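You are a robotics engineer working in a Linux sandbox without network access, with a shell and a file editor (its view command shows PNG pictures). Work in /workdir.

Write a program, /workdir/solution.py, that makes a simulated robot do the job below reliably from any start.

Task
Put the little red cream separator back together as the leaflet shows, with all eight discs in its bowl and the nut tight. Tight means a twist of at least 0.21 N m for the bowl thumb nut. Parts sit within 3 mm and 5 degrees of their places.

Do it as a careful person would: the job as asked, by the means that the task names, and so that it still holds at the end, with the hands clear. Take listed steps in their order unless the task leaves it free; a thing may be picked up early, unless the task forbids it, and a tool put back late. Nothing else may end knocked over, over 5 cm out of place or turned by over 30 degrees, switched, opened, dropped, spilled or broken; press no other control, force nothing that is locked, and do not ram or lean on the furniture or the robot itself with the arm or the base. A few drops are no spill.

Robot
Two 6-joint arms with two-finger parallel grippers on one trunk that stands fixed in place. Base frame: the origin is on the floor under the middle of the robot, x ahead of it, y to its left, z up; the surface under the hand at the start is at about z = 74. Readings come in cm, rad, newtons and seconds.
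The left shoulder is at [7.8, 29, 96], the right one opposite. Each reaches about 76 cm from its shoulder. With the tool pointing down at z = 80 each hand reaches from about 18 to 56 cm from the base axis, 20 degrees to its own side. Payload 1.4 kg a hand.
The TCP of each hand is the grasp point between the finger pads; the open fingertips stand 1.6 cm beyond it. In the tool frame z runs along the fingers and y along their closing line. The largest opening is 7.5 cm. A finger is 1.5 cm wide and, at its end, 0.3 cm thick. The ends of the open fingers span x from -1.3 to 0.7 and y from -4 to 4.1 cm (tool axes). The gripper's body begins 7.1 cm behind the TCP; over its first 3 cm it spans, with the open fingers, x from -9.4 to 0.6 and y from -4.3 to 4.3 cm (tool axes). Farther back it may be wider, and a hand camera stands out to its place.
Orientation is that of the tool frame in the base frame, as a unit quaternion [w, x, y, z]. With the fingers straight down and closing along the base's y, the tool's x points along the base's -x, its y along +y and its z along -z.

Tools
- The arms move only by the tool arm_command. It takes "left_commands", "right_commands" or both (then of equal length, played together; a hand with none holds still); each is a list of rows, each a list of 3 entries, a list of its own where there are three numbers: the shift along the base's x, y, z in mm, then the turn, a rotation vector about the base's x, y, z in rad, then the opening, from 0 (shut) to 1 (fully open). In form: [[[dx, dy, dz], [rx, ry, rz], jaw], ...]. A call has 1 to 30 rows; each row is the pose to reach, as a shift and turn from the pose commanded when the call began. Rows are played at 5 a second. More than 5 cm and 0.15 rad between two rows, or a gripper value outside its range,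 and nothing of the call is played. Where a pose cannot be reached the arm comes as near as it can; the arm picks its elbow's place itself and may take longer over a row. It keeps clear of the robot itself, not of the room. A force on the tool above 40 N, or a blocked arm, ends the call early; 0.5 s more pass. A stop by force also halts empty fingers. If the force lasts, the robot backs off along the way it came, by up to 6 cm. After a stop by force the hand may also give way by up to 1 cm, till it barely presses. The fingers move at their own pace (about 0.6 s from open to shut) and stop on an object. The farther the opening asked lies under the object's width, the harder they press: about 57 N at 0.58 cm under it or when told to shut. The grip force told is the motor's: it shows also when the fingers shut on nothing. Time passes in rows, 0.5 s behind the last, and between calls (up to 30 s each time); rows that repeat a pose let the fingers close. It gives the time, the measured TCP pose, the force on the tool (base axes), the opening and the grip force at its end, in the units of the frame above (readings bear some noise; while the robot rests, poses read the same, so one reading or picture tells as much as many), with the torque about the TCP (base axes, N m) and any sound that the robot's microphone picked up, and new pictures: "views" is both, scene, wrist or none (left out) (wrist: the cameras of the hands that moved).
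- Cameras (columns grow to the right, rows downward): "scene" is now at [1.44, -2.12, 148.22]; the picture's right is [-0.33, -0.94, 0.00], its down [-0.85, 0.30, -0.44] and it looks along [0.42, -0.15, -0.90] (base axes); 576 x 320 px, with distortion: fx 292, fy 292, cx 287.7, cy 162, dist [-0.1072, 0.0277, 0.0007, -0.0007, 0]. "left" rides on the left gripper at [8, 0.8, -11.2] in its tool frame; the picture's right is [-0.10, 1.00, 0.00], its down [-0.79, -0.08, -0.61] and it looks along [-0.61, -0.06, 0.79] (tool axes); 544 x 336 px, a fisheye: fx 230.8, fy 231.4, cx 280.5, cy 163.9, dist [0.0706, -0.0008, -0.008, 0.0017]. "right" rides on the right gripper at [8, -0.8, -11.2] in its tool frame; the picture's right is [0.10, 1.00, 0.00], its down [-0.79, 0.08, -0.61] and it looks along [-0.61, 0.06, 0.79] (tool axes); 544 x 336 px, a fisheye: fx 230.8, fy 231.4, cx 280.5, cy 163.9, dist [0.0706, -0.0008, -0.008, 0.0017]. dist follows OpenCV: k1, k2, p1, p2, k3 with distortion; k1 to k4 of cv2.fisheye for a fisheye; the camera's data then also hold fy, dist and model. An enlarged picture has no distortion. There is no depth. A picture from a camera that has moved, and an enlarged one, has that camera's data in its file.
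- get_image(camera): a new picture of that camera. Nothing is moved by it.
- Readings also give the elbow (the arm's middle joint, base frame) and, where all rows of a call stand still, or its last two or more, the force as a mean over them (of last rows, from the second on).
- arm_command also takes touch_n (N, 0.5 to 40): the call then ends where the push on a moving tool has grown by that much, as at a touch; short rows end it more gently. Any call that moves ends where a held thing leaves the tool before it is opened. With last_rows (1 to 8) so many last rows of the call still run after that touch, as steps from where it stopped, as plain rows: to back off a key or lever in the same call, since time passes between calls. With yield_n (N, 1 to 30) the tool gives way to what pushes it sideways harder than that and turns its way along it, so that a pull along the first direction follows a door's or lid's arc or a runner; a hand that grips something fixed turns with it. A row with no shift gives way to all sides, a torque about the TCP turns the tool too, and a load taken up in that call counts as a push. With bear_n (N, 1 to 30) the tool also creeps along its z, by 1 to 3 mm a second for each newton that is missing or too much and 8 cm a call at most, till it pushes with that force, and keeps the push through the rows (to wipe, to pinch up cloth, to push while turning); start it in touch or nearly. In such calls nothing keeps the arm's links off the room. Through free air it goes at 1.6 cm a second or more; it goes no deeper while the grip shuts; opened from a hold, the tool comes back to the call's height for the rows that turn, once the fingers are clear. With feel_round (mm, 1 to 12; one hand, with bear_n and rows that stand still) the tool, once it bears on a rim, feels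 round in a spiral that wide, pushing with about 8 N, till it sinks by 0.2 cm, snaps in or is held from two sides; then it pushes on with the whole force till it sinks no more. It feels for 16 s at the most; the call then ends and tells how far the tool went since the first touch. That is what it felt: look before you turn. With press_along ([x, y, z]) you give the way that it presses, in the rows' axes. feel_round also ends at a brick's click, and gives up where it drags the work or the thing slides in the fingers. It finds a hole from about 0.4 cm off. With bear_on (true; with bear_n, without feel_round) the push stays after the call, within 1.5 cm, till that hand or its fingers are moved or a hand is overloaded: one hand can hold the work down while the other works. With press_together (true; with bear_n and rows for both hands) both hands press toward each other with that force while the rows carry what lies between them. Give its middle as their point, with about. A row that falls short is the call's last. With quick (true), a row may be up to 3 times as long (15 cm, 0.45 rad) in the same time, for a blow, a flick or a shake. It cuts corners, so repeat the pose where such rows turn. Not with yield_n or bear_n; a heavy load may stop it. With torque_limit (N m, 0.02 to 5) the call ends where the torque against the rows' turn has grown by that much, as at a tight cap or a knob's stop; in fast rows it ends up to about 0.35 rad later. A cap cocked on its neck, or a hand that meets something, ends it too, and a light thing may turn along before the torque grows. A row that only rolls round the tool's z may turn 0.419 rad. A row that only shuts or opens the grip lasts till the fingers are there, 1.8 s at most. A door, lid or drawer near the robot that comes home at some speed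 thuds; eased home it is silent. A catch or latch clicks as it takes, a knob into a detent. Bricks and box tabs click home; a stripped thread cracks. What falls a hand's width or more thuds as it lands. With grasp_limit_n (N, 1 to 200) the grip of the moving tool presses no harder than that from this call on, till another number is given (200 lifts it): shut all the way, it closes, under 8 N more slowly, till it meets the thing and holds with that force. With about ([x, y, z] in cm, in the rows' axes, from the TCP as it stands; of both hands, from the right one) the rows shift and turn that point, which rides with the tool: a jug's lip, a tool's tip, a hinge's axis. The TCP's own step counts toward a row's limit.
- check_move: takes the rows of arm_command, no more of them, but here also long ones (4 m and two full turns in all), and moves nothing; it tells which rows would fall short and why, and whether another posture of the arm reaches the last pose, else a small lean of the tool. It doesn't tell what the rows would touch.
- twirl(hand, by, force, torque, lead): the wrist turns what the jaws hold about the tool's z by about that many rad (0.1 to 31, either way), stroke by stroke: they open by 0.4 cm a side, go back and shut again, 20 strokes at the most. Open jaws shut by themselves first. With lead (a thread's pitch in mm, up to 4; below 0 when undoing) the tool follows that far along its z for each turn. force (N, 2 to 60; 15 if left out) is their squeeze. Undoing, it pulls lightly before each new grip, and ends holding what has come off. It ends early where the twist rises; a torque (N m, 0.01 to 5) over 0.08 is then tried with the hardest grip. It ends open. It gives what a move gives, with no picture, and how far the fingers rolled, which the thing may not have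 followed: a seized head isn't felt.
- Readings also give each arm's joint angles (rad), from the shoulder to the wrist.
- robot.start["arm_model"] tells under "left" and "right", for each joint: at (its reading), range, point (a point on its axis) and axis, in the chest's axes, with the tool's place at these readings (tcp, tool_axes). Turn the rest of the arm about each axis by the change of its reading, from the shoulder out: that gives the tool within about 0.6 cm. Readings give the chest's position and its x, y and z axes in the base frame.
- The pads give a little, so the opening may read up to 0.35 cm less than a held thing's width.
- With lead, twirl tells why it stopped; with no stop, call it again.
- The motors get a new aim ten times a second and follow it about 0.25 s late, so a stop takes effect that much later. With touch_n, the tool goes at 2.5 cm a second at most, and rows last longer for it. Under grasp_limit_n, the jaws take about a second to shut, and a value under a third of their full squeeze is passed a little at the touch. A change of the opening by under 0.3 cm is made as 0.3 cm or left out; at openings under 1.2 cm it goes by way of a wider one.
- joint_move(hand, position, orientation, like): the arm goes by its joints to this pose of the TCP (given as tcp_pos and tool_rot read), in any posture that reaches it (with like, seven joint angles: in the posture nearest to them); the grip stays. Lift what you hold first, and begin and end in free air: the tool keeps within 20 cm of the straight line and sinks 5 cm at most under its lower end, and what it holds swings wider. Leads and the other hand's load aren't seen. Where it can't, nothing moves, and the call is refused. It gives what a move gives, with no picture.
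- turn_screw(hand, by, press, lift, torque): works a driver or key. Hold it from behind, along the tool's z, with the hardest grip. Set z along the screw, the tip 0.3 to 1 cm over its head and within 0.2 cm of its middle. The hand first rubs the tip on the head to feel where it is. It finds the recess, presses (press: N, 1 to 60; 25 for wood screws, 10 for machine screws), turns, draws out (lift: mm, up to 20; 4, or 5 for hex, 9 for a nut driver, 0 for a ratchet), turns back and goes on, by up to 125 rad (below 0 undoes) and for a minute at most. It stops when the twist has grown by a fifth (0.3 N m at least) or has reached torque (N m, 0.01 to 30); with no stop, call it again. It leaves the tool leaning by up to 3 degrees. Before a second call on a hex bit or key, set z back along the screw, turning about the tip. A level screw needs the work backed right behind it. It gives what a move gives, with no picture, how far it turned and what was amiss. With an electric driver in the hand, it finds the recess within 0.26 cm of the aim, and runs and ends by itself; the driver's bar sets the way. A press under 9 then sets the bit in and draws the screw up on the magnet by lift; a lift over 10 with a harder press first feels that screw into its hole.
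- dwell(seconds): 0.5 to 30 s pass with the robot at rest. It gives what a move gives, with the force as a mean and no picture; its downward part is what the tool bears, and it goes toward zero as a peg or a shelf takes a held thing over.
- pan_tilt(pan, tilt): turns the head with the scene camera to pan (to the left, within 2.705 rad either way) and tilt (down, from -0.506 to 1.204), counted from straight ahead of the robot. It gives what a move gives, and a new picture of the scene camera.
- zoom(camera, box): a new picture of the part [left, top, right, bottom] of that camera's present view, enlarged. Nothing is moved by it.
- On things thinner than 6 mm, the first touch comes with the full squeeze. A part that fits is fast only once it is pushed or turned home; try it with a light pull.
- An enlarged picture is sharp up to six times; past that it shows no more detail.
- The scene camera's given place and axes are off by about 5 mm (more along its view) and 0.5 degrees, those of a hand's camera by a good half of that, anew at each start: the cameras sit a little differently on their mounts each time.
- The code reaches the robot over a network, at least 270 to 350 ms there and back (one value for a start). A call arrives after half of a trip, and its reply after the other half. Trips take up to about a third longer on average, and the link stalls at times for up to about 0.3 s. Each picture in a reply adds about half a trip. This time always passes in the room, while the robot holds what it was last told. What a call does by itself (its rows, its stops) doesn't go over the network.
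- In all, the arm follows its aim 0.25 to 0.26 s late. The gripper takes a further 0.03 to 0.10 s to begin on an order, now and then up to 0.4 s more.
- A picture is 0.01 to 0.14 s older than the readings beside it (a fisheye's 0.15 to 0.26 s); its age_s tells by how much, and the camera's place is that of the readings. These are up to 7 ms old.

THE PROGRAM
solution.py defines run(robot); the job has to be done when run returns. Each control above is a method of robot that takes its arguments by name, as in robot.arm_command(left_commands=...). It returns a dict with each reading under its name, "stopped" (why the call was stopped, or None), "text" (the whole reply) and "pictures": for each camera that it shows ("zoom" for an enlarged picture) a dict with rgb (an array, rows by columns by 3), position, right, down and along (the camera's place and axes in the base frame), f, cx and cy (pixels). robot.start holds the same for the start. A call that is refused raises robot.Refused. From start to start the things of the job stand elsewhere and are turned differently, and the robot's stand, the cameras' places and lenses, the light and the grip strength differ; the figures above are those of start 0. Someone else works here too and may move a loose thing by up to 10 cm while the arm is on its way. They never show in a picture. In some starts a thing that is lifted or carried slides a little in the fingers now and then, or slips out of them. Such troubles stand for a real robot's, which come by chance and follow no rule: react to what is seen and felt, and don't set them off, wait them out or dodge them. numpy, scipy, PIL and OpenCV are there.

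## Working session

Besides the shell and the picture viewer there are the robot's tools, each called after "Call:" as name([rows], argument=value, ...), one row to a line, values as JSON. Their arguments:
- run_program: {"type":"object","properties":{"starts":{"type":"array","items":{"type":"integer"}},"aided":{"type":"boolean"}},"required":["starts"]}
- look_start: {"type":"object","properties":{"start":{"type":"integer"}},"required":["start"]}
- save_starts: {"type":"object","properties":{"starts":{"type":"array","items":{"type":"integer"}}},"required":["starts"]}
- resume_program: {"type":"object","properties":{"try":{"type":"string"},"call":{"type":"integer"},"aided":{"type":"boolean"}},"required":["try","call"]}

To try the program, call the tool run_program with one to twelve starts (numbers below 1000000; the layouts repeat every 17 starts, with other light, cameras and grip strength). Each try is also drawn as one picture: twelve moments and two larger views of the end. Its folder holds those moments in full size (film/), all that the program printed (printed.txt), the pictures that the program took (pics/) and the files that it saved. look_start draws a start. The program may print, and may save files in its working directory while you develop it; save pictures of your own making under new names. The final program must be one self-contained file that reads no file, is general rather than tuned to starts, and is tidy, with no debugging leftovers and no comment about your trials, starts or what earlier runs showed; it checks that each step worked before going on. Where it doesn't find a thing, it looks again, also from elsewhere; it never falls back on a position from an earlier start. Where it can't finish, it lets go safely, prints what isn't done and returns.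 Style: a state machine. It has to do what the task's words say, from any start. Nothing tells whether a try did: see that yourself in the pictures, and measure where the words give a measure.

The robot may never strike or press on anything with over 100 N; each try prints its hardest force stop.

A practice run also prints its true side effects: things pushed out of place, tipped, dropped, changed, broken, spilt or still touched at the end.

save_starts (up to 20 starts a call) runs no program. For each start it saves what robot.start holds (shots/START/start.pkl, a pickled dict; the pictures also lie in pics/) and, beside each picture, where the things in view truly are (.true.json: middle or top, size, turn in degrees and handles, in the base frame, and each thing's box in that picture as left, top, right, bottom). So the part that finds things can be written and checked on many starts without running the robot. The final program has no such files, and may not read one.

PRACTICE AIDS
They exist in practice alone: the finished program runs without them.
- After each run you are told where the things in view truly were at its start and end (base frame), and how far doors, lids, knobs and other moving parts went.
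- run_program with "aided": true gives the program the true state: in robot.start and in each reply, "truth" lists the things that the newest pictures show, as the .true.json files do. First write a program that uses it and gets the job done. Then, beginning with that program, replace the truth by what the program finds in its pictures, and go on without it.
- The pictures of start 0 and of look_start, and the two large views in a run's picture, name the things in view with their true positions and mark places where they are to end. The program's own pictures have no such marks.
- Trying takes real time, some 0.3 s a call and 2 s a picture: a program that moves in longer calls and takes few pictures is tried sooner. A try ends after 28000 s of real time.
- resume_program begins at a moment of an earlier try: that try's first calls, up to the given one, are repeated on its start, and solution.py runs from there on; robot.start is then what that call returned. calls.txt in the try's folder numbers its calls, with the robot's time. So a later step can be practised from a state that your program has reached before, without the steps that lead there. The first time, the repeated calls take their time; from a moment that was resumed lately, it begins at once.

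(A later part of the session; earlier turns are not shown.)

```bash
cd /workdir; cat dev/src/d_arm.py
```

```text
# ---------------------------------------------------------------- the arms

JOINTS = [0, 1, 3, 4, 5, 6]
LEAST_BEND = 0.17       # of the elbow
FULL_OPENING = 7.5
GREATEST_LEAD = np.array([1.5, 1.5, 3.0, 0.06, 0.06, 0.06])
FAST, BRISK, SLOW = 4.0, 1.5, 0.5       # cm per row


class Slipped(Exception):
    """What the hand held has left it."""


class Blocked(Exception):
    """An arm has not got to where it was sent."""


def tool_axes(heading, tilt):
    """Fingers down and closing level; they lean forward by tilt toward the heading."""
    angles = np.stack(np.broadcast_arrays(heading, -np.asarray(tilt)), -1)
    return Rotation.from_euler("ZY", angles).as_matrix() * [-1, 1, -1]


def in_short_steps(poses):
    """All but the first of the poses, with more between those that are too far apart for one row."""
    steps = []
    for a, b in zip(poses, poses[1:]):
        twist = twist_to(a, b)
        count = 1 + int(max(np.linalg.norm(twist[:3]) / 4.8, np.linalg.norm(twist[3:]) / 0.145))
        steps += [motion(twist * (k + 1) / count, a[:3, 3]) @ a for k in range(count)]
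    return steps


class Kinematics:
    """A turret, three parallel pitch joints, a side joint and a roll joint."""

    def __init__(self, model, chest):
        self.rest = np.array(model["at"])[JOINTS]
        self.limits = np.array(model["range"])[JOINTS]
        self.points = np.array(model["point"])[JOINTS] + chest
        self.axes = unit(np.array(model["axis"])[JOINTS])
        self.tool = pose(np.array(model["tcp"]) + chest, orthonormal(model["tool_axes"]))
        turret, shoulder, elbow, pitch, side, roll = self.points
        wrist = roll + self.axes[5] * ((side - roll) @ self.axes[5])
        self.wrist = apply(inverse(self.tool), wrist)
        self.links = np.linalg.norm([elbow - shoulder, pitch - elbow, wrist - pitch], axis=1)
        self.offset = np.linalg.norm((shoulder - turret)[:2])
        self.zero, natural = self.angles(self.tool[None])[:2]
        self.signs = np.sign((natural[0] * self.axes).sum(1))

    def angles(self, T):
        """Geometric joint angles of the tool poses, their axes, and how far the elbow is stretched."""
        wrist = T[:, :3, :3] @ self.wrist + T[:, :3, 3]
        fingers = T[:, :3, 2]
        out = unit((wrist - self.points[0]) * [1, 1, 0])
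        across = np.cross(UP, out)
        pitch = np.arctan2((fingers * out).sum(1), fingers[:, 2]) % (2 * np.pi)
        link = np.sin(pitch)[:, None] * out + np.cos(pitch)[:, None] * UP
        hinge = np.cross(link, across)
        side = np.arcsin(np.clip((fingers * across).sum(1), -1, 1))
        roll = np.arctan2(-(T[:, :3, 1] * hinge).sum(1), (T[:, :3, 0] * hinge).sum(1))
        joint = wrist - self.links[2] * link
        r, z = ((joint - self.points[0]) * out).sum(1) - self.offset, joint[:, 2] - self.points[1, 2]
        upper, fore = self.links[:2]
        bend = np.arccos(np.clip((r * r + z * z - upper ** 2 - fore ** 2) / (2 * upper * fore), -1, np.cos(LEAST_BEND)))
        lift = np.arctan2(r, z) - np.arctan2(fore * np.sin(bend), upper + fore * np.cos(bend))
        angles = np.stack([np.arctan2(out[:, 1], out[:, 0]), lift, bend, pitch - lift - bend, side, roll], 1)
        axes = np.stack([np.broadcast_to(UP, out.shape), across, across, across, hinge, fingers], 1)
        return angles, axes, upper + fore - np.hypot(r, z)

    def solve(self, T):
        """Joint angles for an array of tool poses, and their least margin to a limit (rad)."""
        angles, _, slack = self.angles(T)
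        q = self.rest + self.signs * (angles - self.zero)
        q[:, 5] = wrap(q[:, 5])
        margin = np.minimum(q - self.limits[:, 0], self.limits[:, 1] - q).min(1)
        return q, np.minimum(margin, slack / 6 - 0.05)

    def clipped(self, q):
        return np.clip(q, *(self.limits + [0.015, -0.015]).T)

    def within_reach(self, T):
        """The tool poses, drawn back where the arm can't take them."""
        q, margin = self.solve(T)
        return np.where(margin[:, None, None] > 0.015, T, self.forward(self.clipped(q))[0])

    def forward(self, q):
        """Tool poses, joint axes and joint points for an array of joint angles."""
        D = np.tile(np.eye(4), (len(q), 1, 1))
        axes, points = [], []
        for axis, point, angle in zip(self.axes, self.points, (q - self.rest).T):
            axes.append(D[:, :3, :3] @ axis)
            points.append(D[:, :3, :3] @ point + D[:, :3, 3])
            R = turn(np.outer(angle, axis))
            D = D @ pose(point - R @ point, R)
        return D @ self.tool, np.stack(axes, 1), np.stack(points, 1)


class Calibration:
    """The difference between an arm's readings and its true pose.

    The state holds, six numbers each: joint offsets, sag under weight, gear errors, backlash,
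    the error of the arm's mount, and a local error that fades as the arm moves on.
    """
    LOCAL = np.r_[[0.08] * 3, [0.2 * DEG] * 3]

    def __init__(self, kinematics, belief):
        self.kinematics, self.belief = kinematics, belief
        sigma = np.r_[np.array([1.2, 1.5, 1.5, 2, 2, 2.5]) * DEG, np.array([0, 1, 1.2, 1.5, 1, 1]) * DEG,
                      [0.8 * DEG] * 6, [0.07 * DEG] * 6, [0.6] * 3, [1.0 * DEG] * 3, self.LOCAL]
        self.state = np.zeros(36)
        self.state[18:24] = -np.array([0.12, 0.04, 0.04, 0.04, 0, 0]) * DEG
        belief.renew(self, np.diag(sigma ** 2 + 1e-12))

    def correct(self, step):
        self.state += step

    def factors(self, q, direction):
        """What each group of joint errors is multiplied by, and the derivative of the tool's twist by the joints."""
        tool, axes, points = self.kinematics.forward(q)
        tcp = tool[:, None, :3, 3]
        masses = [(points[:, 1:3].mean(1), 1.2, 2), (points[:, 2:4].mean(1), 1.0, 3),
                  (points[:, 4], 0.5, 4), ((points[:, 5] + tcp[:, 0]) / 2, 1.0, 6)]
        load = sum(mass * (np.cross(UP, centre[:, None] - points) * axes).sum(2) * (np.arange(6) < carriers)
                   for centre, mass, carriers in masses) / 40
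        factors = np.stack(np.broadcast_arrays(1.0, load, q - [0, 0.5, 1.5, 0.7, 1.57, 0], direction), 1)
        return factors, np.concatenate([np.cross(axes, tcp - points), axes], 2).transpose(0, 2, 1)

    def true_poses(self, q, direction):
        bent = q + (self.factors(q, direction)[0] * self.state[:24].reshape(4, 6)).sum(1)
        poses = motion(self.state[24:30], self.kinematics.points[0]) @ self.kinematics.forward(bent)[0]
        return motion(self.state[30:], poses[:, :3, 3]) @ poses

    def rates(self, q, direction):
        """Derivative of the tool's twist by the state."""
        (factors,), (jacobian,) = self.factors(q[None], direction)
        lever = self.kinematics.forward(q[None])[0][0, :3, 3] - self.kinematics.points[0]
        return np.hstack([jacobian * factor for factor in factors] + [carried(lever), np.eye(6)])

    def travel(self, distance):
        keep = np.r_[np.ones(30), np.full(6, np.exp(-distance / 15))]
        self.state *= keep
        self.belief.renew(self, np.diag((1 - keep ** 2) * np.r_[np.zeros(30), self.LOCAL ** 2]), {self: np.diag(keep)})


class Arm:
    """Moves one arm through true poses and keeps track of what it was told and where it is."""

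    def __init__(self, robot, side, belief):
        self.robot, self.side = robot, side
        self.kinematics = Kinematics(robot.start["arm_model"][side], np.array(robot.start["chest position"]))
        self.calibration = Calibration(self.kinematics, belief)
        self.turret = self.kinematics.points[0]
        self.direction = np.zeros(6)
        self.q = None
        self.take_readings(robot.start)
        self.commanded, self.lead = self.read.copy(), np.zeros(6)
        self.jaw = 1.0
        self.lens = robot.start["pictures"][side]
        self.mount = self.told_mount = inverse(self.read) @ camera_pose(self.lens)
        self.calibrated = False

    def take_readings(self, reply):
        w, x, y, z = reply[self.side + "_tool_rot"]
        self.take_pose(pose(reply[self.side + "_tcp_pos"], Rotation.from_quat([x, y, z, w]).as_matrix()))
        self.reply, self.width, self.torque = reply, reply[self.side + "_width"], reply[self.side + "_wrist_torque"]

    def take_pose(self, read):
        q = self.kinematics.solve(read[None])[0][0]
        if self.q is not None:
            self.direction = np.clip(self.direction + (q - self.q) / 0.003, -1, 1)
            change = twist_to(self.read, read)
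            self.calibration.travel(np.linalg.norm(change[:3]) + 15 * np.linalg.norm(change[3:]))
        self.read, self.q = read, q

    @property
    def tool(self):
        """The true pose of the tool, as far as it is known."""
        return self.calibration.true_poses(self.q[None], self.direction)[0]

    @property
    def camera(self):
        return self.tool @ self.mount

    def balls(self, tools):
        """Centres, for each of the tool poses, and radii of balls that fill the hand and the wrist."""
        balls = hand_balls(self.mount)
        joints = self.kinematics.forward(self.kinematics.solve(tools)[0])[2]
        links = np.stack([joints[:, 4], joints[:, 3], (2 * joints[:, 3] + joints[:, 2]) / 3], 1)
        return np.concatenate([apply_all(tools, balls[:, :3]), links], 1), np.r_[balls[:, 3] + 0.3, [5.0] * 3]

    def camera_rates(self, pivot):
        rates = carried(pivot - self.tool[:3, 3]) @ self.calibration.rates(self.q, self.direction)
        return {self.calibration: rates}

    def look(self, points):
        """An enlarged picture of the hand camera that holds the points."""
        whole = Picture({**self.lens, "rgb": self.lens["rgb"][:8, :8]})
        whole.T = self.camera
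        height, width = self.lens["rgb"].shape[:2]
        pixels = whole.project(points).clip(0, [width, height])
        half = np.clip(np.ptp(pixels, axis=0).max() / 2 + 12, 100, height / 2 - 1)
        return self.enlarged(np.clip((pixels.min(0) + pixels.max(0)) / 2, half, [width - half, height - half]), half)

    def enlarged(self, middle, half):
        box = np.r_[np.subtract(middle, half), np.add(middle, half)].tolist()
        return self.still_picture(lambda: self.robot.zoom(camera=self.side, box=box)["pictures"]["zoom"])

    def look_round(self):
        return self.still_picture(lambda: self.robot.get_image(camera=self.side)["pictures"][self.side])

    def still_picture(self, take):
        """Takes a picture, and takes it again while the arm still swings."""
        for _ in range(5):
            data = take()
            drift = twist_to(self.read @ self.told_mount, camera_pose(data))
            if np.linalg.norm(drift[:3]) < 0.15 and np.linalg.norm(drift[3:]) < 0.45 * DEG:
                break
            self.take_readings(self.robot.dwell(seconds=0.5))
        self.take_pose(camera_pose(data) @ inverse(self.told_mount))
        picture = Picture(data)
        picture.T, picture.source = self.camera, self
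        return picture

    def find_fingers(self):
        """Learns where the camera sits on the gripper from the fingertips.  Returns whether they were found."""
        tips = both_fingers(FINGERTIP, self.width)
        picture = self.look(apply(self.tool, np.concatenate(tips)))
        picture.T = self.told_mount
        fingers = Body([(Wire(tip, 0.08), np.eye(4)) for tip in tips], np.eye(4))
        fit = match(picture, [fingers], [], np.zeros(3), spread(0.3, 0.2 * DEG), tries=5)
        if fit.support > 0.55:
            self.mount = inverse(motion(fit.twist, np.zeros(3))) @ self.told_mount
        return fit.support > 0.55

    def joints_for(self, goals, before=None):
        """The joint readings at which the tool truly has these poses, and their margins to the limits."""
        q, margin = self.kinematics.solve(goals)
        for _ in range(3):
            direction = 0.0 if before is None else np.clip(self.direction + (q - before) / 0.003, -1, 1)
            read = self.kinematics.forward(q)[0] @ inverse(self.calibration.true_poses(q, direction)) @ goals
            q, margin = self.kinematics.solve(read)
        return q, margin

    def leg(self, start, goal, straight):
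        """Joint angles along a straight line or along the joints' own arcs."""
        end = self.kinematics.clipped(self.joints_for(goal[None], start)[0][0])
        first, last = self.kinematics.forward(np.array([start, end]))[0]
        twist = twist_to(first, last)
        count = 2 + int(np.linalg.norm(twist[:3]) + 20 * np.abs(end - start).max())
        shares = np.arange(1, count + 1)[:, None] / count
        if not straight:
            return start + shares * (end - start)
        line = np.array([motion(twist * share, first[:3, 3]) @ first for share in shares])
        return self.kinematics.clipped(self.kinematics.solve(line)[0])

    def trajectory(self, legs):
        """Joint angles, one set a row, along legs of (goal, straight, cm per row), with rounded corners."""
        path, pace = [self.q], []
        for goal, straight, speed in legs:
            q = self.leg(path[-1], goal, straight)
            path.extend(q)
            pace.extend([speed] * len(q))
        path = np.array(path)
        poses = self.kinematics.forward(path)[0]
        shifts = np.linalg.norm(np.diff(poses[:, :3, 3], axis=0), axis=1)
        turns = np.linalg.norm(rotation_vector(poses[1:, :3, :3] @ poses[:-1, :3, :3].transpose(0, 2, 1)), axis=1)
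        lengths = np.max([shifts, 30 * turns, 33 * np.abs(np.diff(path[:, :4], axis=0)).max(1)], 0) + 1e-6
        time = np.r_[0, np.cumsum(lengths / pace)]
        count = int(np.ceil(time[-1]))
        window = np.hanning(2 + int(np.clip(1.5 * min(max(pace), lengths.sum()) + 1, 1, 6)))[1:-1]
        moments = np.arange(2 - len(window), count + len(window)) * time[-1] / count
        return np.stack([np.convolve(np.interp(moments, time, column), window / window.sum(), "valid")
                         for column in path.T], 1)

    def play(self, poses, opening=None, **options):
        """Sends commanded poses.  Returns why the arm stopped early, or None."""
        if opening is not None:
            self.jaw = float(np.clip(opening / FULL_OPENING, 0, 1))
        poses = in_short_steps([self.commanded] + poses)
        for first in range(0, len(poses), 30):
            line = [self.commanded] + poses[first:first + 30]
            rows = [[(10 * twist[:3]).tolist(), twist[3:].tolist(), self.jaw]
                    for T in line[1:] for twist in [twist_to(self.commanded, T)]]
            self.take_readings(self.robot.arm_command(**{self.side + "_commands": rows}, **options))
            stopped = self.reply["stopped"] or ("out of reach" if "out of reach" in self.reply["text"] else None)
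            if stopped:
                self.commanded = self.nearest_on(line) if "row's line" in stopped else self.read.copy()
                if "left the tool" in stopped:
                    raise Slipped
                return stopped
            self.commanded = line[-1]
        return None

    def nearest_on(self, poses):
        """The pose along a line of poses that is nearest to the reading."""
        line = [motion(twist_to(a, b) * share, a[:3, 3]) @ a for a, b in zip(poses, poses[1:])
                for share in np.linspace(0, 1, 6)]
        return min(line, key=lambda T: np.linalg.norm(twist_to(T, self.read) * [1, 1, 1, 10, 10, 10]))

    def move(self, legs, opening=None, free=True, **options):
        """Follows the legs.  The commands lead by as much as the tool last trailed them in free air."""
        poses = self.kinematics.forward(self.trajectory(legs))[0]
        stopped = self.play(list(self.kinematics.within_reach(motion(self.lead, poses[:, :3, 3]) @ poses)),
                            opening, **options)
        if free and not stopped:
            self.take_lead()
        return stopped

    def take_lead(self):
        self.lead = np.clip(twist_to(self.read, self.commanded), -GREATEST_LEAD, GREATEST_LEAD)

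    def settle(self, goal, tolerance, tries=3):
        """Corrects the pose by the readings until it is within the tolerance (level, upright).

        Each correction is a hop, so that the joints' friction always acts as it does on the way down.
        """
        free_lead = self.lead
        for remaining in range(tries, -1, -1):
            self.take_lead()
            if np.any(sizes(self.lead - free_lead) > (0.9, 1.4, 3 * DEG)):
                self.lead = free_lead
                raise Blocked
            if not remaining or np.all(sizes(twist_to(self.tool, goal)) < (*tolerance, 1 * DEG)):
                return
            self.move([(raised(goal, 1.7), True, 0.7), (goal, True, 0.7)], free=False)

    def set_opening(self, opening, rows=1, **options):
        return self.play([self.commanded] * rows, opening, **options)

    def parked(self):
        """A pose at the robot's side, out of the scene camera's view of the table."""
        heading = (40 if self.side == "left" else -78) * DEG
        return pose(self.turret * [1, 1, 0] + [26 * np.cos(heading), 26 * np.sin(heading), 104],
                    tool_axes(heading, 22 * DEG))


class Head:
    """The scene camera."""

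    def __init__(self, robot, belief):
        self.robot, self.belief = robot, belief
        self.view = self.camera = None

    def correct(self, step):
        self.camera = motion(step, self.camera[:3, 3]) @ self.camera

    def camera_rates(self, pivot):
        return {self: carried(pivot - self.camera[:3, 3])}

    def aim(self, pan, tilt):
        self.view = Picture(self.robot.pan_tilt(pan=pan, tilt=tilt)["pictures"]["scene"])
        self.view.source, self.camera = self, self.view.T
        self.belief.renew(self, spread([0.5, 0.5, 0.8], 0.5 * DEG, self.camera[:3, :3]))
        return self.view

    def look(self, point, width):
        """An enlarged picture that spans this width at the point.  The head turns if it has to."""
        self.view.T = self.camera
        if not self.view.shows(self.view.project(point), 25):
            way = point - self.camera[:3, 3]
            self.aim(0.7 * np.arctan2(way[1], way[0]), 1.0)
        span = self.view.focal[0] * width / np.linalg.norm(point - self.camera[:3, 3])
        half = self.view.size * span / self.view.size[0] / 2
        middle = np.clip(self.view.project(point), half, self.view.size - half)
        reply = self.robot.zoom(camera="scene", box=np.r_[middle - half, middle + half].tolist())
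        picture = Picture(reply["pictures"]["zoom"])
        picture.T, picture.source = self.camera, self
        return picture
```

```bash
cd /workdir; cat dev/src/c_parts.py
```

```text
# ---------------------------------------------------------------- the parts

MAT = 74.9      # height of the mat that the parts lie on


def rod(radius, top, bottom=0.0):
    return Lathe([(0, bottom), (radius, bottom), (radius, top), (0, top)])


def stand_pieces():
    """The stand with its label, which is on the +x side."""
    body = Lathe([(0, 0), (6.78, 0), (6.78, 1.2), (5.6, 2), (5.2, 6), (5.2, 9), (4.6, 9), (4.6, 6), (1.1, 6),
                  (1.1, 6.4), (0.48, 6.4), (0.48, 7.55), (0.3, 7.8), (0, 7.8)], smooth=(3, 4, 7))
    arc = np.linspace(-32.2, 32.2, 13) * DEG
    lower, upper = Lathe.revolve((5.58, 2.81), arc), Lathe.revolve((5.34, 5.22), -arc)
    return solid(body) + solid(Wire([*lower, *upper, lower[0]], 0.25))


def spout_pieces(height):
    """A spout with its tube along +x."""
    body = Lathe([(4.2, 0), (4.5, 0), (4.5, 0.7), (5.2, 0.7), (5.2, height - 0.05), (4.6, height), (4.6, 1.0),
                  (4.3, 1.0), (3.6, height - 1.2), (3.4, height - 1.2)], smooth=(1, 2, 6, 7))
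    tube = Lathe([(0, 0), (0.94, 0), (0.8, 6.1), (0, 6.1)], smooth=(1,))
    return solid(body) + [(tube, pose((5.15, 0, 1.92), turn([0, 96.5 * DEG, 0])))]


def cone_pieces(top):
    return solid(Lathe([(0.75, 0.88), (1.09, 0.88), (2.3, 0), (2.42, 0), (2.42, 0.22), (1.1, 1.2)]
                       + [(1.1, top)] * (top > 1.2) + [(0.75, top)], smooth=(2,)))


PEG = solid(Lathe([(0, 0), (0.9, 0), (0.9, 2.1), (0.6, 2.1), (0.6, 3.0), (0.45, 3.2), (0, 3.2)]))
BARS = [(rod(0.38, 6.95), pose((3.47, side * 1.77, 0.62), turn([0, -90 * DEG, 0]))) for side in (-1, 1)]
SOCKET = solid(rod(1.4, 3.5))
LEAFLET = solid(Block([(-19.5 - back - z / 5, y, z) for back in (0, 8) for y in (-20, 20) for z in (-1, 29)]))

COLOURS = {
    "red": lambda r, g, b: r > 1.7 * np.maximum(g, b),
    "blue": lambda r, g, b: b > 1.35 * r,
    "yellow": lambda r, g, b: (g > 1.55 * b) & (r < 1.6 * g),
    "white": lambda r, g, b: (g > 110) & (r < 1.3 * b) & (b < 1.15 * r),
    "steel": lambda r, g, b: (r < 1.4 * b) & (b < 1.3 * r) & (g > 30),
    "black": lambda r, g, b: np.maximum(r, g) < 75,
}


@dataclass(eq=False)
class Kind:
    name: str
    pieces: list
    colour: str
    rest: float = 0.0       # height over the mat at which its holder bears it
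    holder: list = None
    count: int = 1
    most_lean: float = 180  # at which it is looked for; a part with two like faces never leans over 90 degrees

    @property
    def shape(self):
        return self.pieces[0][0]

    @property
    def tumbles(self):
        """Whether it may come to lie on its side or upside down."""
        return self.most_lean > 30

    @property
    def turns(self):
        """How far a turn about its axis is open to a fit: only a tube or a label shows it."""
        return (3 if len(self.pieces) > 1 else 0.01) * DEG

    def attitudes(self):
        """Poses in which it may lean or lie, with its middle over the origin and its lowest point at height 0."""
        step = np.clip(1.1 / np.hypot(self.shape.radius, self.shape.height / 2), 13 * DEG, 20 * DEG)
        for lean in np.linspace(0, self.most_lean * DEG, round(self.most_lean * DEG / step) + 1):
            body = Body(solid(self.shape), pose(rotation=turn([0, lean, 0])))
            lying = pose(-np.r_[body.middle[:2], body.bottom]) @ body.T
            yield from spin(np.linspace(0, TURN, max(1, round(TURN * np.sin(lean) / step)), endpoint=False)) @ lying


STAND = Kind("stand", stand_pieces(), "red", most_lean=0)
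BASE = Kind("bowl base", solid(Lathe(
    [(0, 0), (1.4, 0), (1.4, 1.8), (3.1, 1.8), (3.1, 2.4), (2.53, 2.4), (2.4, 2.8), (1.1, 2.8), (1.1, 3.7),
     (0.7, 3.7), (0.7, 9.58), (0.55, 9.77), (0, 9.77)])), "steel")
RING = Kind("bowl ring", solid(Lathe([(2.56, 0), (2.94, 0), (2.93, 0.35), (2.57, 0.35)])), "black", 1.0, BARS,
            most_lean=60)
DISC = Kind("cone disc", cone_pieces(1.2), "steel", 1.2, PEG, 8)
DIVIDER = Kind("dividing disc", cone_pieces(2.2), "white", 1.2, PEG)
HOOD = Kind("bowl hood", solid(Lathe(
    [(0.73, 5.2), (2.65, 3.8), (2.65, 0), (2.95, 0), (2.95, 4), (1.6, 5.2), (1.6, 6), (0.73, 6)],
    smooth=(0, 1))), "steel")
NUT = Kind("thumb nut", solid(Lathe([(0.72, 0), (1.54, 0), (1.54, 1.1), (1.45, 1.2), (0.72, 1.2)], smooth=(3,))),
           "yellow", most_lean=90)
SKIM_SPOUT = Kind("skim milk spout", spout_pieces(5.2), "blue", most_lean=26)
CREAM_SPOUT = Kind("cream spout", spout_pieces(4.2), "yellow", most_lean=26)
CHAMBER = Kind("float chamber", solid(Lathe(
    [(0, 0), (4.5, 0), (4.5, 0.7), (5.2, 0.7), (5.2, 4.24), (4.57, 4.3), (4.57, 0.9), (3.2, 0.9), (3.2, 2.31),
     (2.97, 2.45), (2.95, 0.9), (0, 0.9)], smooth=(1, 2, 6, 7))), "white", most_lean=26)
FLOAT = Kind("float", solid(Lathe(
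    [(0, 0), (2.4, 0), (2.76, 0.33), (2.76, 1.07), (2.62, 1.22), (0.69, 1.2), (0.69, 2.3), (0.59, 2.48), (0, 2.48)],
    smooth=(1, 3, 6))), "red")
TANK = Kind("tank", solid(Lathe(
    [(0, 0), (4.5, 0), (4.5, 0.7), (5.02, 0.7), (6.87, 3.75), (6.87, 8.4), (7.05, 8.7), (6.59, 8.7), (6.55, 3.9),
     (4.91, 1.1), (1.17, 1.1), (1.17, 3.4), (0.81, 3.4), (0.55, 3.0), (0.55, 1.1), (0, 1.1)],
    smooth=(1, 2, 4, 5, 8, 10, 13, 14))), "steel", most_lean=26)
PLUG = Kind("plug", solid(Lathe(
    [(0, 0), (0.24, 0), (0.5, 0.38), (0.5, 8.29), (1.1, 8.29), (1.1, 9.64), (0.88, 9.8), (0, 9.8)], smooth=(2, 5))),
    "black", 0.0, SOCKET)
KINDS = [STAND, SKIM_SPOUT, CREAM_SPOUT, TANK, CHAMBER, BASE, DIVIDER, DISC, HOOD, RING, FLOAT, PLUG, NUT]


# ---------------------------------------------------------------- the leaflet

@dataclass
class Grip:
    height: float           # of the contact on the part
    depth: float            # of the fingertips under the contact
    width: float            # of what the fingers close on
    opening: float          # while they come and go
    force: float
    wall: float = 0.0       # radius of the wall that is pinched; 0 for a grip across the middle
    tilt: float = 12.0      # how far the tool best leans (degrees)
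    press: float = 0.0      # how far the soft arm is told to press the fingertips on the table


GRIPS = {
    BASE: Grip(7.4, 1.3, 1.4, 3.6, 40),
    RING: Grip(0.17, 0.5, 5.9, 6.9, 18),
    DISC: Grip(0.11, 0.7, 4.84, 6.2, 15),
    DIVIDER: Grip(0.11, 0.7, 4.84, 6.2, 15),
    HOOD: Grip(2.9, 1.3, 5.9, 7.5, 25),
    NUT: Grip(0.75, 0.5, 3.0, 4.3, 25, tilt=0),
    SKIM_SPOUT: Grip(4.2, 0.5, 0.6, 1.45, 40, wall=4.9),
    CREAM_SPOUT: Grip(3.2, 0.5, 0.6, 1.45, 40, wall=4.9),
    CHAMBER: Grip(3.2, 0.5, 0.6, 1.8, 40, wall=4.9),
    FLOAT: Grip(2.0, 0.5, 1.36, 2.8, 15, tilt=20),
    TANK: Grip(7.4, 1.3, 0.47, 2.4, 55, wall=6.82, tilt=35),
    PLUG: Grip(8.95, 1.0, 2.2, 3.8, 30, tilt=35),
}
GIVING_GRIPS = {        # for a hand that holds a fallen part out to the other
    **GRIPS,
    BASE: Grip(2.1, 0.8, 6.2, 7.5, 40),
    FLOAT: Grip(0.7, 0.7, 5.52, 7.0, 15),
    PLUG: Grip(5.0, 0.6, 1.0, 2.8, 30),
}


@dataclass
class Step:
    kind: Kind
    on: Kind                # the part that guides it
    height: float           # of its seat over that part's foot
    mouth: float            # height over the seat at which it lands if it is out of line
    drop: float = 0.0       # height over the seat at which the fingers let go of it, to slide the rest of the way
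    push: float = 0.5       # if they don't: how far the soft arm is told to press on
    bearing: float = None   # direction of a spout's tube, from the stand's front
    play: float = 0.25      # how far it may seem to be over or under its seat
    lean: float = 4.0       # and how many degrees it may seem to lean there


STEPS = [
    Step(BASE, STAND, 6.4, 1.4),
    Step(RING, BASE, 2.4, 0.7, drop=0.1, play=0.14, lean=2.0),
    *[Step(DISC, BASE, 2.9 + 0.388 * k, 6.2 - 0.388 * k, drop=5.25 - 0.388 * k) for k in range(8)],
    Step(DIVIDER, BASE, 6.0, 3.1, drop=2.15),
    Step(HOOD, BASE, 2.8, 3.4),
    Step(NUT, BASE, 9.7, 0.3, push=0.2, play=0.3),
    Step(SKIM_SPOUT, STAND, 8.3, 0.7, bearing=-60 * DEG),
    Step(CREAM_SPOUT, SKIM_SPOUT, 4.5, 0.7, bearing=60 * DEG),
    Step(CHAMBER, CREAM_SPOUT, 3.5, 0.7),
    Step(FLOAT, CHAMBER, 0.9, 1.4),
    Step(TANK, CHAMBER, 3.6, 0.7),
    Step(PLUG, TANK, 1.1, 2.3),
]
THREAD = 0.9        # how far the nut runs down from the top of the thread
TIGHT = 0.33        # N m; well over what is asked, as the reading is rough
FRICTION = 0.12     # N m; what the joints add to the reading of the twist


# ---------------------------------------------------------------- the gripper, in the tool frame

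# The fingers' y counts outward from the pad.
FINGERTIP = np.array([(0.59, 1.18, -2.32), (0.55, 0.75, -1.19), (0.58, 0.27, 1.38), (0.52, 0.2, 1.58), (0.48, 0, 1.51),
                      (-0.51, 0, 1.46), (-1.49, 0, 0.46), (-2.38, 0, -0.58)])
FINGER_ROOT = np.array([(0.8, 0, -5.7), (0.8, 2.6, -5.7), (-9.3, 0, -5.7), (-9.3, 2.0, -5.7)])
PALM = np.array(list(itertools.product((-9.4, 0.8), (-6, 6), (-5.7, -17))))


def pad_contact(depth, tilt):
    """The middle of the level line across the pads that lies this far over their lowest corner."""
    corner, *far_edge = FINGERTIP[4:] + [0, 0, 0.04]
    up, forward = -np.array([np.sin(tilt), 0, np.cos(tilt)]), np.array([-np.cos(tilt), 0, np.sin(tilt)])
    edge = np.array([corner, *far_edge]) - corner
    return corner + depth * up + forward * (np.interp(depth, edge @ up, edge @ forward) - depth * np.tan(tilt)) / 2


def both_fingers(points, opening):
    return [(points + [0, opening / 2, 0]) * [1, side, 1] for side in (-1, 1)]


def gripper_body(tool, opening, palm=True):
    corners = both_fingers(np.vstack([FINGERTIP, FINGER_ROOT]), opening) + [PALM] * palm
    return Body([(Block(points, 0.08), np.eye(4)) for points in corners], tool)


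def finger_points(opening):
    """Points along the edges of the fingers."""
    tips = [(0.5, 0, 1.55), (0.5, 0.3, 1.55), (-0.5, 0, 1.5), (-0.5, 0.3, 1.5)]
    shares = np.array([0, 0.12, 0.25, 0.4, 0.55, 0.7, 0.85, 1])[:, None, None]
    return np.concatenate(both_fingers((tips + shares * (FINGER_ROOT - tips)).reshape(-1, 3), opening))


def hand_balls(camera):
    """Centres and radii of balls that fill the gripper's body and its camera."""
    palm = [(x, y, -7.8, 1.5) for x in np.linspace(-8.2, -0.4, 4) for y in np.linspace(-4.8, 4.8, 5)]
    motor = [(-4.4, 0, z, 3.4) for z in (-11, -14, -17)]
    housing = camera[:3, 3] - 1.3 * camera[:3, 2]
    strut = [(*point, 0.8) for point in np.linspace((0, 0, -13), housing, 4)[:-1]]
    return np.array(palm + motor + strut + [(*housing, 2.0)])
```

```bash
cd /workdir; cat dev/src/b_vision.py
```

```text
# ---------------------------------------------------------------- pictures

def camera_pose(data):
    return pose(data["position"], orthonormal([data["right"], data["down"], data["along"]]))


class Picture:
    """An image with its camera; T holds the camera's right, down and viewing axes."""

    def __init__(self, data):
        self.T = camera_pose(data)
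        self.focal = np.array([data["f"], data.get("fy", data["f"])])
        self.centre = np.array([data["cx"], data["cy"]])
        self.lens, self.k = data.get("model"), data.get("dist")
        self.rgb = np.asarray(data["rgb"])[..., :3]
        self.size = np.array(self.rgb.shape[1::-1])
        self.tone = cv2.GaussianBlur(16 * np.sqrt(self.rgb.astype(np.float32) + 8), (0, 0), 0.8)
        self.grain = 3 + 3 * float(np.median(np.linalg.norm(self.tone[::4, 1::4] - self.tone[::4, :-1:4], axis=-1)))
        self.maps = {}

    @property
    def eye(self):
        return self.T[:3, 3]

    def project(self, points):
        local = (np.asarray(points) - self.eye) @ self.T[:3, :3]
        k = self.k
        if self.lens == "fisheye":
            r = np.linalg.norm(local[..., :2], axis=-1, keepdims=True) + 1e-9
            t = np.arctan2(r, local[..., 2:])
            plane = local[..., :2] / r * t * (1 + k[0] * t ** 2 + k[1] * t ** 4 + k[2] * t ** 6 + k[3] * t ** 8)
        else:
            plane = local[..., :2] / np.maximum(local[..., 2:], 1e-3)
            if self.lens is not None:
                r2 = np.minimum((plane ** 2).sum(-1, keepdims=True), 3)
                skew = np.array([k[3], k[2]])
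                plane = plane * (1 + k[0] * r2 + k[1] * r2 ** 2 + 2 * (plane @ skew)[..., None]) + r2 * skew
        return plane * self.focal + self.centre

    def shows(self, pixels, margin=3):
        return ((pixels > margin) & (pixels < self.size - 1 - margin)).all(-1)

    def sample(self, pixels, image=None):
        flat = pixels.reshape(-1, 2).astype(np.float32)
        grid = np.resize(flat, (len(flat) // 1024 + 1, 1024, 2))
        values = cv2.remap(self.tone if image is None else image, grid, None, cv2.INTER_LINEAR,
                           borderMode=cv2.BORDER_REPLICATE)
        return values.reshape(-1, 3)[:len(flat)].reshape(*pixels.shape[:-1], 3)

    def coloured(self, pixels, colour):
        """Tells which pixels have the colour."""
        if colour not in self.maps:
            smooth = cv2.blur(self.rgb, (2, 2)).astype(np.float32)
            self.maps[colour] = np.pad(COLOURS[colour](*smooth.transpose(2, 0, 1)), 1)
        at = np.clip(pixels + 1.5, 0, self.size + 1).astype(int)
        return self.maps[colour][at[..., 1], at[..., 0]]

    def trace(self, points, tangents):
        """Pixels of outline points and the outline's normals there."""
        pixels = self.project(points)
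        return pixels, unit(self.project(points + 0.01 * tangents) - pixels)[:, ::-1] * [-1, 1]

    def edges(self, pixels, normals, reach):
        """Offset along each normal to the likeliest edge within reach, and its strength (0 to 1)."""
        offsets = np.arange(-reach - 1, reach + 1.01, 0.5)
        line = pixels[:, None] + offsets[:, None] * normals[:, None]
        aside = 1.5 * normals[:, None, ::-1] * [1, -1]
        left, middle, right = self.sample(np.stack([line - aside, line, line + aside]))
        mean = (left + middle + right) / 3
        across = np.linalg.norm(mean[:, 2:] - mean[:, :-2], axis=-1)
        along = np.linalg.norm(right - left, axis=-1)[:, 2:-2] / 3
        before, here, after = across[:, :-2], across[:, 1:-1], across[:, 2:]
        sharp = np.maximum(here - 1.5 * along, 0) * (here >= before) * (here > after)
        strength = sharp ** 2 / (sharp ** 2 + self.grain ** 2)
        best = np.arange(len(pixels)), (strength * np.exp(-(offsets[2:-2] / reach) ** 2)).argmax(1)
        bend = np.minimum(before[best] - 2 * here[best] + after[best], -1e-6)
        fine = np.clip(0.25 * (before[best] - after[best]) / bend, -0.5, 0.5)
        return offsets[2:-2][best[1]] + fine, strength[best] * self.shows(pixels)

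    def evidence(self, pixels, normals, blur):
        """How much more than its surroundings the picture has of edges with these normals."""
        if blur not in self.maps:
            gx, gy = [cv2.Sobel(self.tone, cv2.CV_32F, *order) / 8 for order in ((1, 0), (0, 1))]
            xx, yy, xy = [(a * b).sum(2) for a, b in ((gx, gx), (gy, gy), (gx, gy))]
            energy = xx + yy + 1e-6
            strength, cos2, sin2 = energy / (energy + self.grain ** 2), (xx - yy) / energy, 2 * xy / energy
            layers = []
            for angle in np.arange(8) * np.pi / 4:
                fit = np.square(np.square(0.5 + 0.5 * (cos2 * float(np.cos(angle)) + sin2 * float(np.sin(angle)))))
                layer = cv2.GaussianBlur(strength * fit, (0, 0), blur)
                layers.append(layer - cv2.blur(layer, (int(10 * blur) | 1,) * 2))
            self.maps[blur] = np.pad(np.stack(layers), ((0, 0), (1, 1), (1, 1)))
        direction = np.round(np.arctan2(normals[..., 1], normals[..., 0]) * 8 / np.pi).astype(int) % 8
        at = np.clip(pixels + 1.5, 0, self.size + 1).astype(int)
        return self.maps[blur][direction, at[..., 1], at[..., 0]]


# ---------------------------------------------------------------- fitting outlines

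@dataclass
class Fit:
    twist: np.ndarray     # lays the bodies on what the picture shows
    info: np.ndarray      # information that the picture gives about the twist
    support: float        # share of the visible outline that lies on edges
    count: int            # visible outline points


def visible_outline(picture, bodies, screens, margin=3):
    points, tangents = [np.zeros((0, 3))], [np.zeros((0, 3))]
    for body in bodies:
        p, t = body.outline(picture.eye)
        seen = picture.shows(picture.project(p), margin) & ((p - picture.eye) @ picture.T[:3, 2] > 1)
        p, t = p[seen], t[seen]
        for other in itertools.chain(bodies, screens):
            if other is not body and len(p):
                seen = ~other.hides(p + 0.03 * unit(picture.eye - p), picture.eye)
                p, t = p[seen], t[seen]
        points.append(p)
        tangents.append(t)
    return np.concatenate(points), np.concatenate(tangents)


def evenly(picture, points, tangents, count):
    """Pixels and normals of about so many outline points; where they crowd in the picture, they count once."""
    pixels, normals = picture.trace(points, tangents)
    cell = max(np.ptp(pixels, axis=0).max() / 30, 2.5)
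    single = np.sort(np.unique((pixels // cell) @ [1, 4096], return_index=True)[1])
    single = single[::max(1, len(single) // count)]
    return pixels[single], normals[single]


def coverage(picture, body, screens):
    """The share of the body's outline that lies on edges, less if that is so on some sides only; and its length."""
    pixels, normals = evenly(picture, *visible_outline(picture, [body], screens), 400)
    offset, strength = picture.edges(pixels, normals, 2)
    agreement = strength * np.exp(-0.5 * (offset / 0.9) ** 2)
    x, y = np.linalg.svd(pixels - pixels.mean(0), full_matrices=False)[0].T
    sides = np.round(np.arctan2(y, x) * 8 / TURN) % 8
    shares = [agreement[sides == side].mean() for side in np.unique(sides)]
    return float(np.mean(shares) - np.std(shares) ** 2 * 2), len(pixels)


def displaced(bodies, move):
    return [Body(body.pieces, move @ body.T) for body in bodies]


def pixel_rates(picture, points, pivot):
    """Derivative of the pixels by a twist about the pivot: points by 2 by 6."""
    here = picture.project(points)
    shift = np.stack([picture.project(points + 1e-3 * axis) - here for axis in np.eye(3)], -1) * 1e3
    return np.concatenate([shift, np.cross((points - pivot)[:, None], shift)], -1)


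def snap(picture, outline, pivot, prior, twist, reaches):
    """Draws an outline, given at twist zero, onto the edges.  prior: information about the twist."""
    points, tangents = outline
    noise = 1.0 + len(points) / 100
    info = np.zeros((6, 6))
    for reach in reaches:
        move = motion(twist, pivot)
        moved = apply(move, points)
        pixels, normals = picture.trace(moved, tangents @ move[:3, :3].T)
        offset, strength = picture.edges(pixels, normals, reach)
        rates = np.einsum("ni,nij->nj", normals, pixel_rates(picture, moved, pivot + twist[:3]))
        step, scale = np.zeros(6), max(0.8, reach / 2.5)
        for _ in range(4):
            weighted = rates.T * (strength / (1 + ((offset - rates @ step) / scale) ** 2) ** 2 / noise)
            info = weighted @ rates
            step = np.linalg.solve(info + prior, weighted @ offset - prior @ twist)
        twist = twist + step
    agreement = strength * np.exp(-0.5 * ((offset - rates @ step) / 0.9) ** 2)
    return twist, info, float(agreement.mean())


def guesses(picture, outline, pivot, covariance, count):
    """Twists within the covariance at which the outline falls on many edges, best first."""
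    thin = max(1, len(outline[0]) // 300)
    points, tangents = outline[0][::thin], outline[1][::thin]
    rates = pixel_rates(picture, points, pivot)
    root = np.linalg.cholesky(covariance)
    values, vectors = np.linalg.eigh(np.einsum("nia,nib->ab", rates @ root, rates @ root) / len(points))
    blur = 2.0 if values[-1] < 20 ** 2 else 3.0
    ranges = [np.arange(-n, n + 1) * 1.4 * blur / sigma for sigma in np.sqrt(values[-4:] + 1e-9)
              for n in [min(int(2.7 * sigma / (1.4 * blur)), 30)]]
    grid = np.stack(np.meshgrid(*ranges), -1).reshape(-1, 4)
    grid = grid[np.argsort((grid ** 2).sum(1))[:30000]]
    grid = grid[(grid ** 2).sum(1) < 3.2 ** 2]
    twists = grid @ (root @ vectors[:, -4:]).T
    pixels, normals = picture.trace(points, tangents)
    scores = np.concatenate([picture.evidence(pixels + np.einsum("nij,kj->kni", rates, chunk), normals, blur).mean(1)
                             for chunk in np.array_split(twists, len(twists) // 2000 + 1)])
    scores = scores * (1 - 0.015 * (grid ** 2).sum(1))
    chosen = []
    while len(chosen) < count and scores.max() > -np.inf:
        best = scores.argmax()
        chosen.append(twists[best])
        scores[(grid - grid[best]) ** 2 @ values[-4:] < (2.5 * blur) ** 2] = -np.inf
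    return chosen


def match(picture, bodies, screens, pivot, covariance, tries=3):
    """Fits the bodies as one rigid group to the picture.  The screens hide them and stay put."""
    prior = np.linalg.inv(covariance)
    outline = visible_outline(picture, bodies, screens)
    if len(outline[0]) < 20:
        return Fit(np.zeros(6), np.zeros((6, 6)), 0.0, 0)
    coarse = [part[::max(1, len(part) // 400)] for part in outline]
    starts = guesses(picture, outline, pivot, covariance, tries) if tries else [np.zeros(6)]
    results = [snap(picture, coarse, pivot, prior, start, (7, 5, 4, 3, 2)) for start in starts]
    twist = max(results, key=lambda r: r[2] - 0.002 * r[0] @ prior @ r[0])[0]
    move = motion(twist, pivot)
    points, tangents = visible_outline(picture, displaced(bodies, move), screens)
    if len(points) < 20:
        return Fit(np.zeros(6), np.zeros((6, 6)), 0.0, 0)
    outline = apply(inverse(move), points), tangents @ move[:3, :3]
    twist, info, support = snap(picture, outline, pivot, prior, twist, (3, 2, 2))
    return Fit(twist, info, support, len(points))


def search(picture, kind, guess, reach, count, rough=0.0):
    """Scores and likely poses of a part, best first: the guess, shifted level by up to reach (x, y).

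    rough: by how much the guess's outline may differ from the part's.
    """
    distance = np.linalg.norm(guess[:3, 3] - picture.eye)
    blur = max(2, int(np.ceil(rough * picture.focal[0] / distance)))
    tile, cells = distance / 7, int(np.ceil(picture.focal[0] / 7 / (1.75 * blur)))
    steps = (np.arange(cells) + 0.5) * tile / cells - tile / 2
    offsets = np.stack(np.meshgrid(steps, steps, 0), -1).reshape(-1, 3)
    places, scores = [np.zeros((0, 3))], [np.zeros(0)]
    for x, y in itertools.product(*[np.arange(-r + tile / 2, r + tile / 2, tile) for r in reach]):
        body = Body(solid(kind.shape), pose((x, y, 0)) @ guess)
        if not picture.shows(picture.project(body.middle), -picture.focal[0] / 14):
            continue
        surface = body.surface(picture.eye)
        shifts = picture.project(body.middle + offsets[:, None]) - picture.project(body.middle)
        share = picture.coloured(picture.project(surface[::max(1, len(surface) // 24)]) + shifts, kind.colour).mean(1)
        likely = share > 0.4
        if likely.any():
            pixels, normals = evenly(picture, *body.outline(picture.eye), 70)
            places.append(body.position + offsets[likely])
            scores.append(picture.evidence(pixels + shifts[likely], normals, blur).mean(1) * share[likely] * blur)
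    places, scores = np.concatenate(places), np.concatenate(scores)
    best = []
    while len(best) < count and len(scores) and scores.max() > 0.04:
        place = places[scores.argmax()]
        best.append((scores.max(), pose(place, guess[:3, :3])))
        scores[np.linalg.norm(places - place, axis=1) < 0.7 * kind.shape.radius] = 0
    return best


# ---------------------------------------------------------------- what is known, and how well

class Belief:
    """One Kalman filter over the errors of all its members: arms, scene camera and parts.

    A measured quantity is given as rates: for each member, its derivative by that member's error.
    """

    def __init__(self):
        self.slots, self.covariance = {}, np.zeros((0, 0))

    def matrix(self, rates):
        matrix = np.zeros((len(next(iter(rates.values()))), len(self.covariance)))
        for member, block in rates.items():
            matrix[:, self.slots[member]] = block
        return matrix

    def uncertainty(self, rates):
        matrix = self.matrix(rates)
        return matrix @ self.covariance @ matrix.T

    def renew(self, member, noise, rates=None):
        """From now on the member's error is this quantity plus noise."""
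        if member not in self.slots:
            self.slots[member] = slice(len(self.covariance), len(self.covariance) + len(noise))
            self.covariance = np.pad(self.covariance, (0, len(noise)))
        slot = self.slots[member]
        change = np.eye(len(self.covariance))
        change[slot] = self.matrix(rates) if rates else 0
        self.covariance = change @ self.covariance @ change.T
        self.covariance[slot, slot] += noise

    def loosen(self, member, noise):
        self.covariance[self.slots[member], self.slots[member]] += noise

    def update(self, rates, prior, fit):
        """Takes in a fit that was made with this prior: the quantity's uncertainty plus the fit's own noise."""
        gain = self.covariance @ self.matrix(rates).T @ np.linalg.inv(prior)
        self.covariance -= gain @ (prior - np.linalg.inv(np.linalg.inv(prior) + fit.info)) @ gain.T
        self.covariance = (self.covariance + self.covariance.T) / 2
        step = gain @ fit.twist
        for member, slot in self.slots.items():
            member.correct(step[slot])
```

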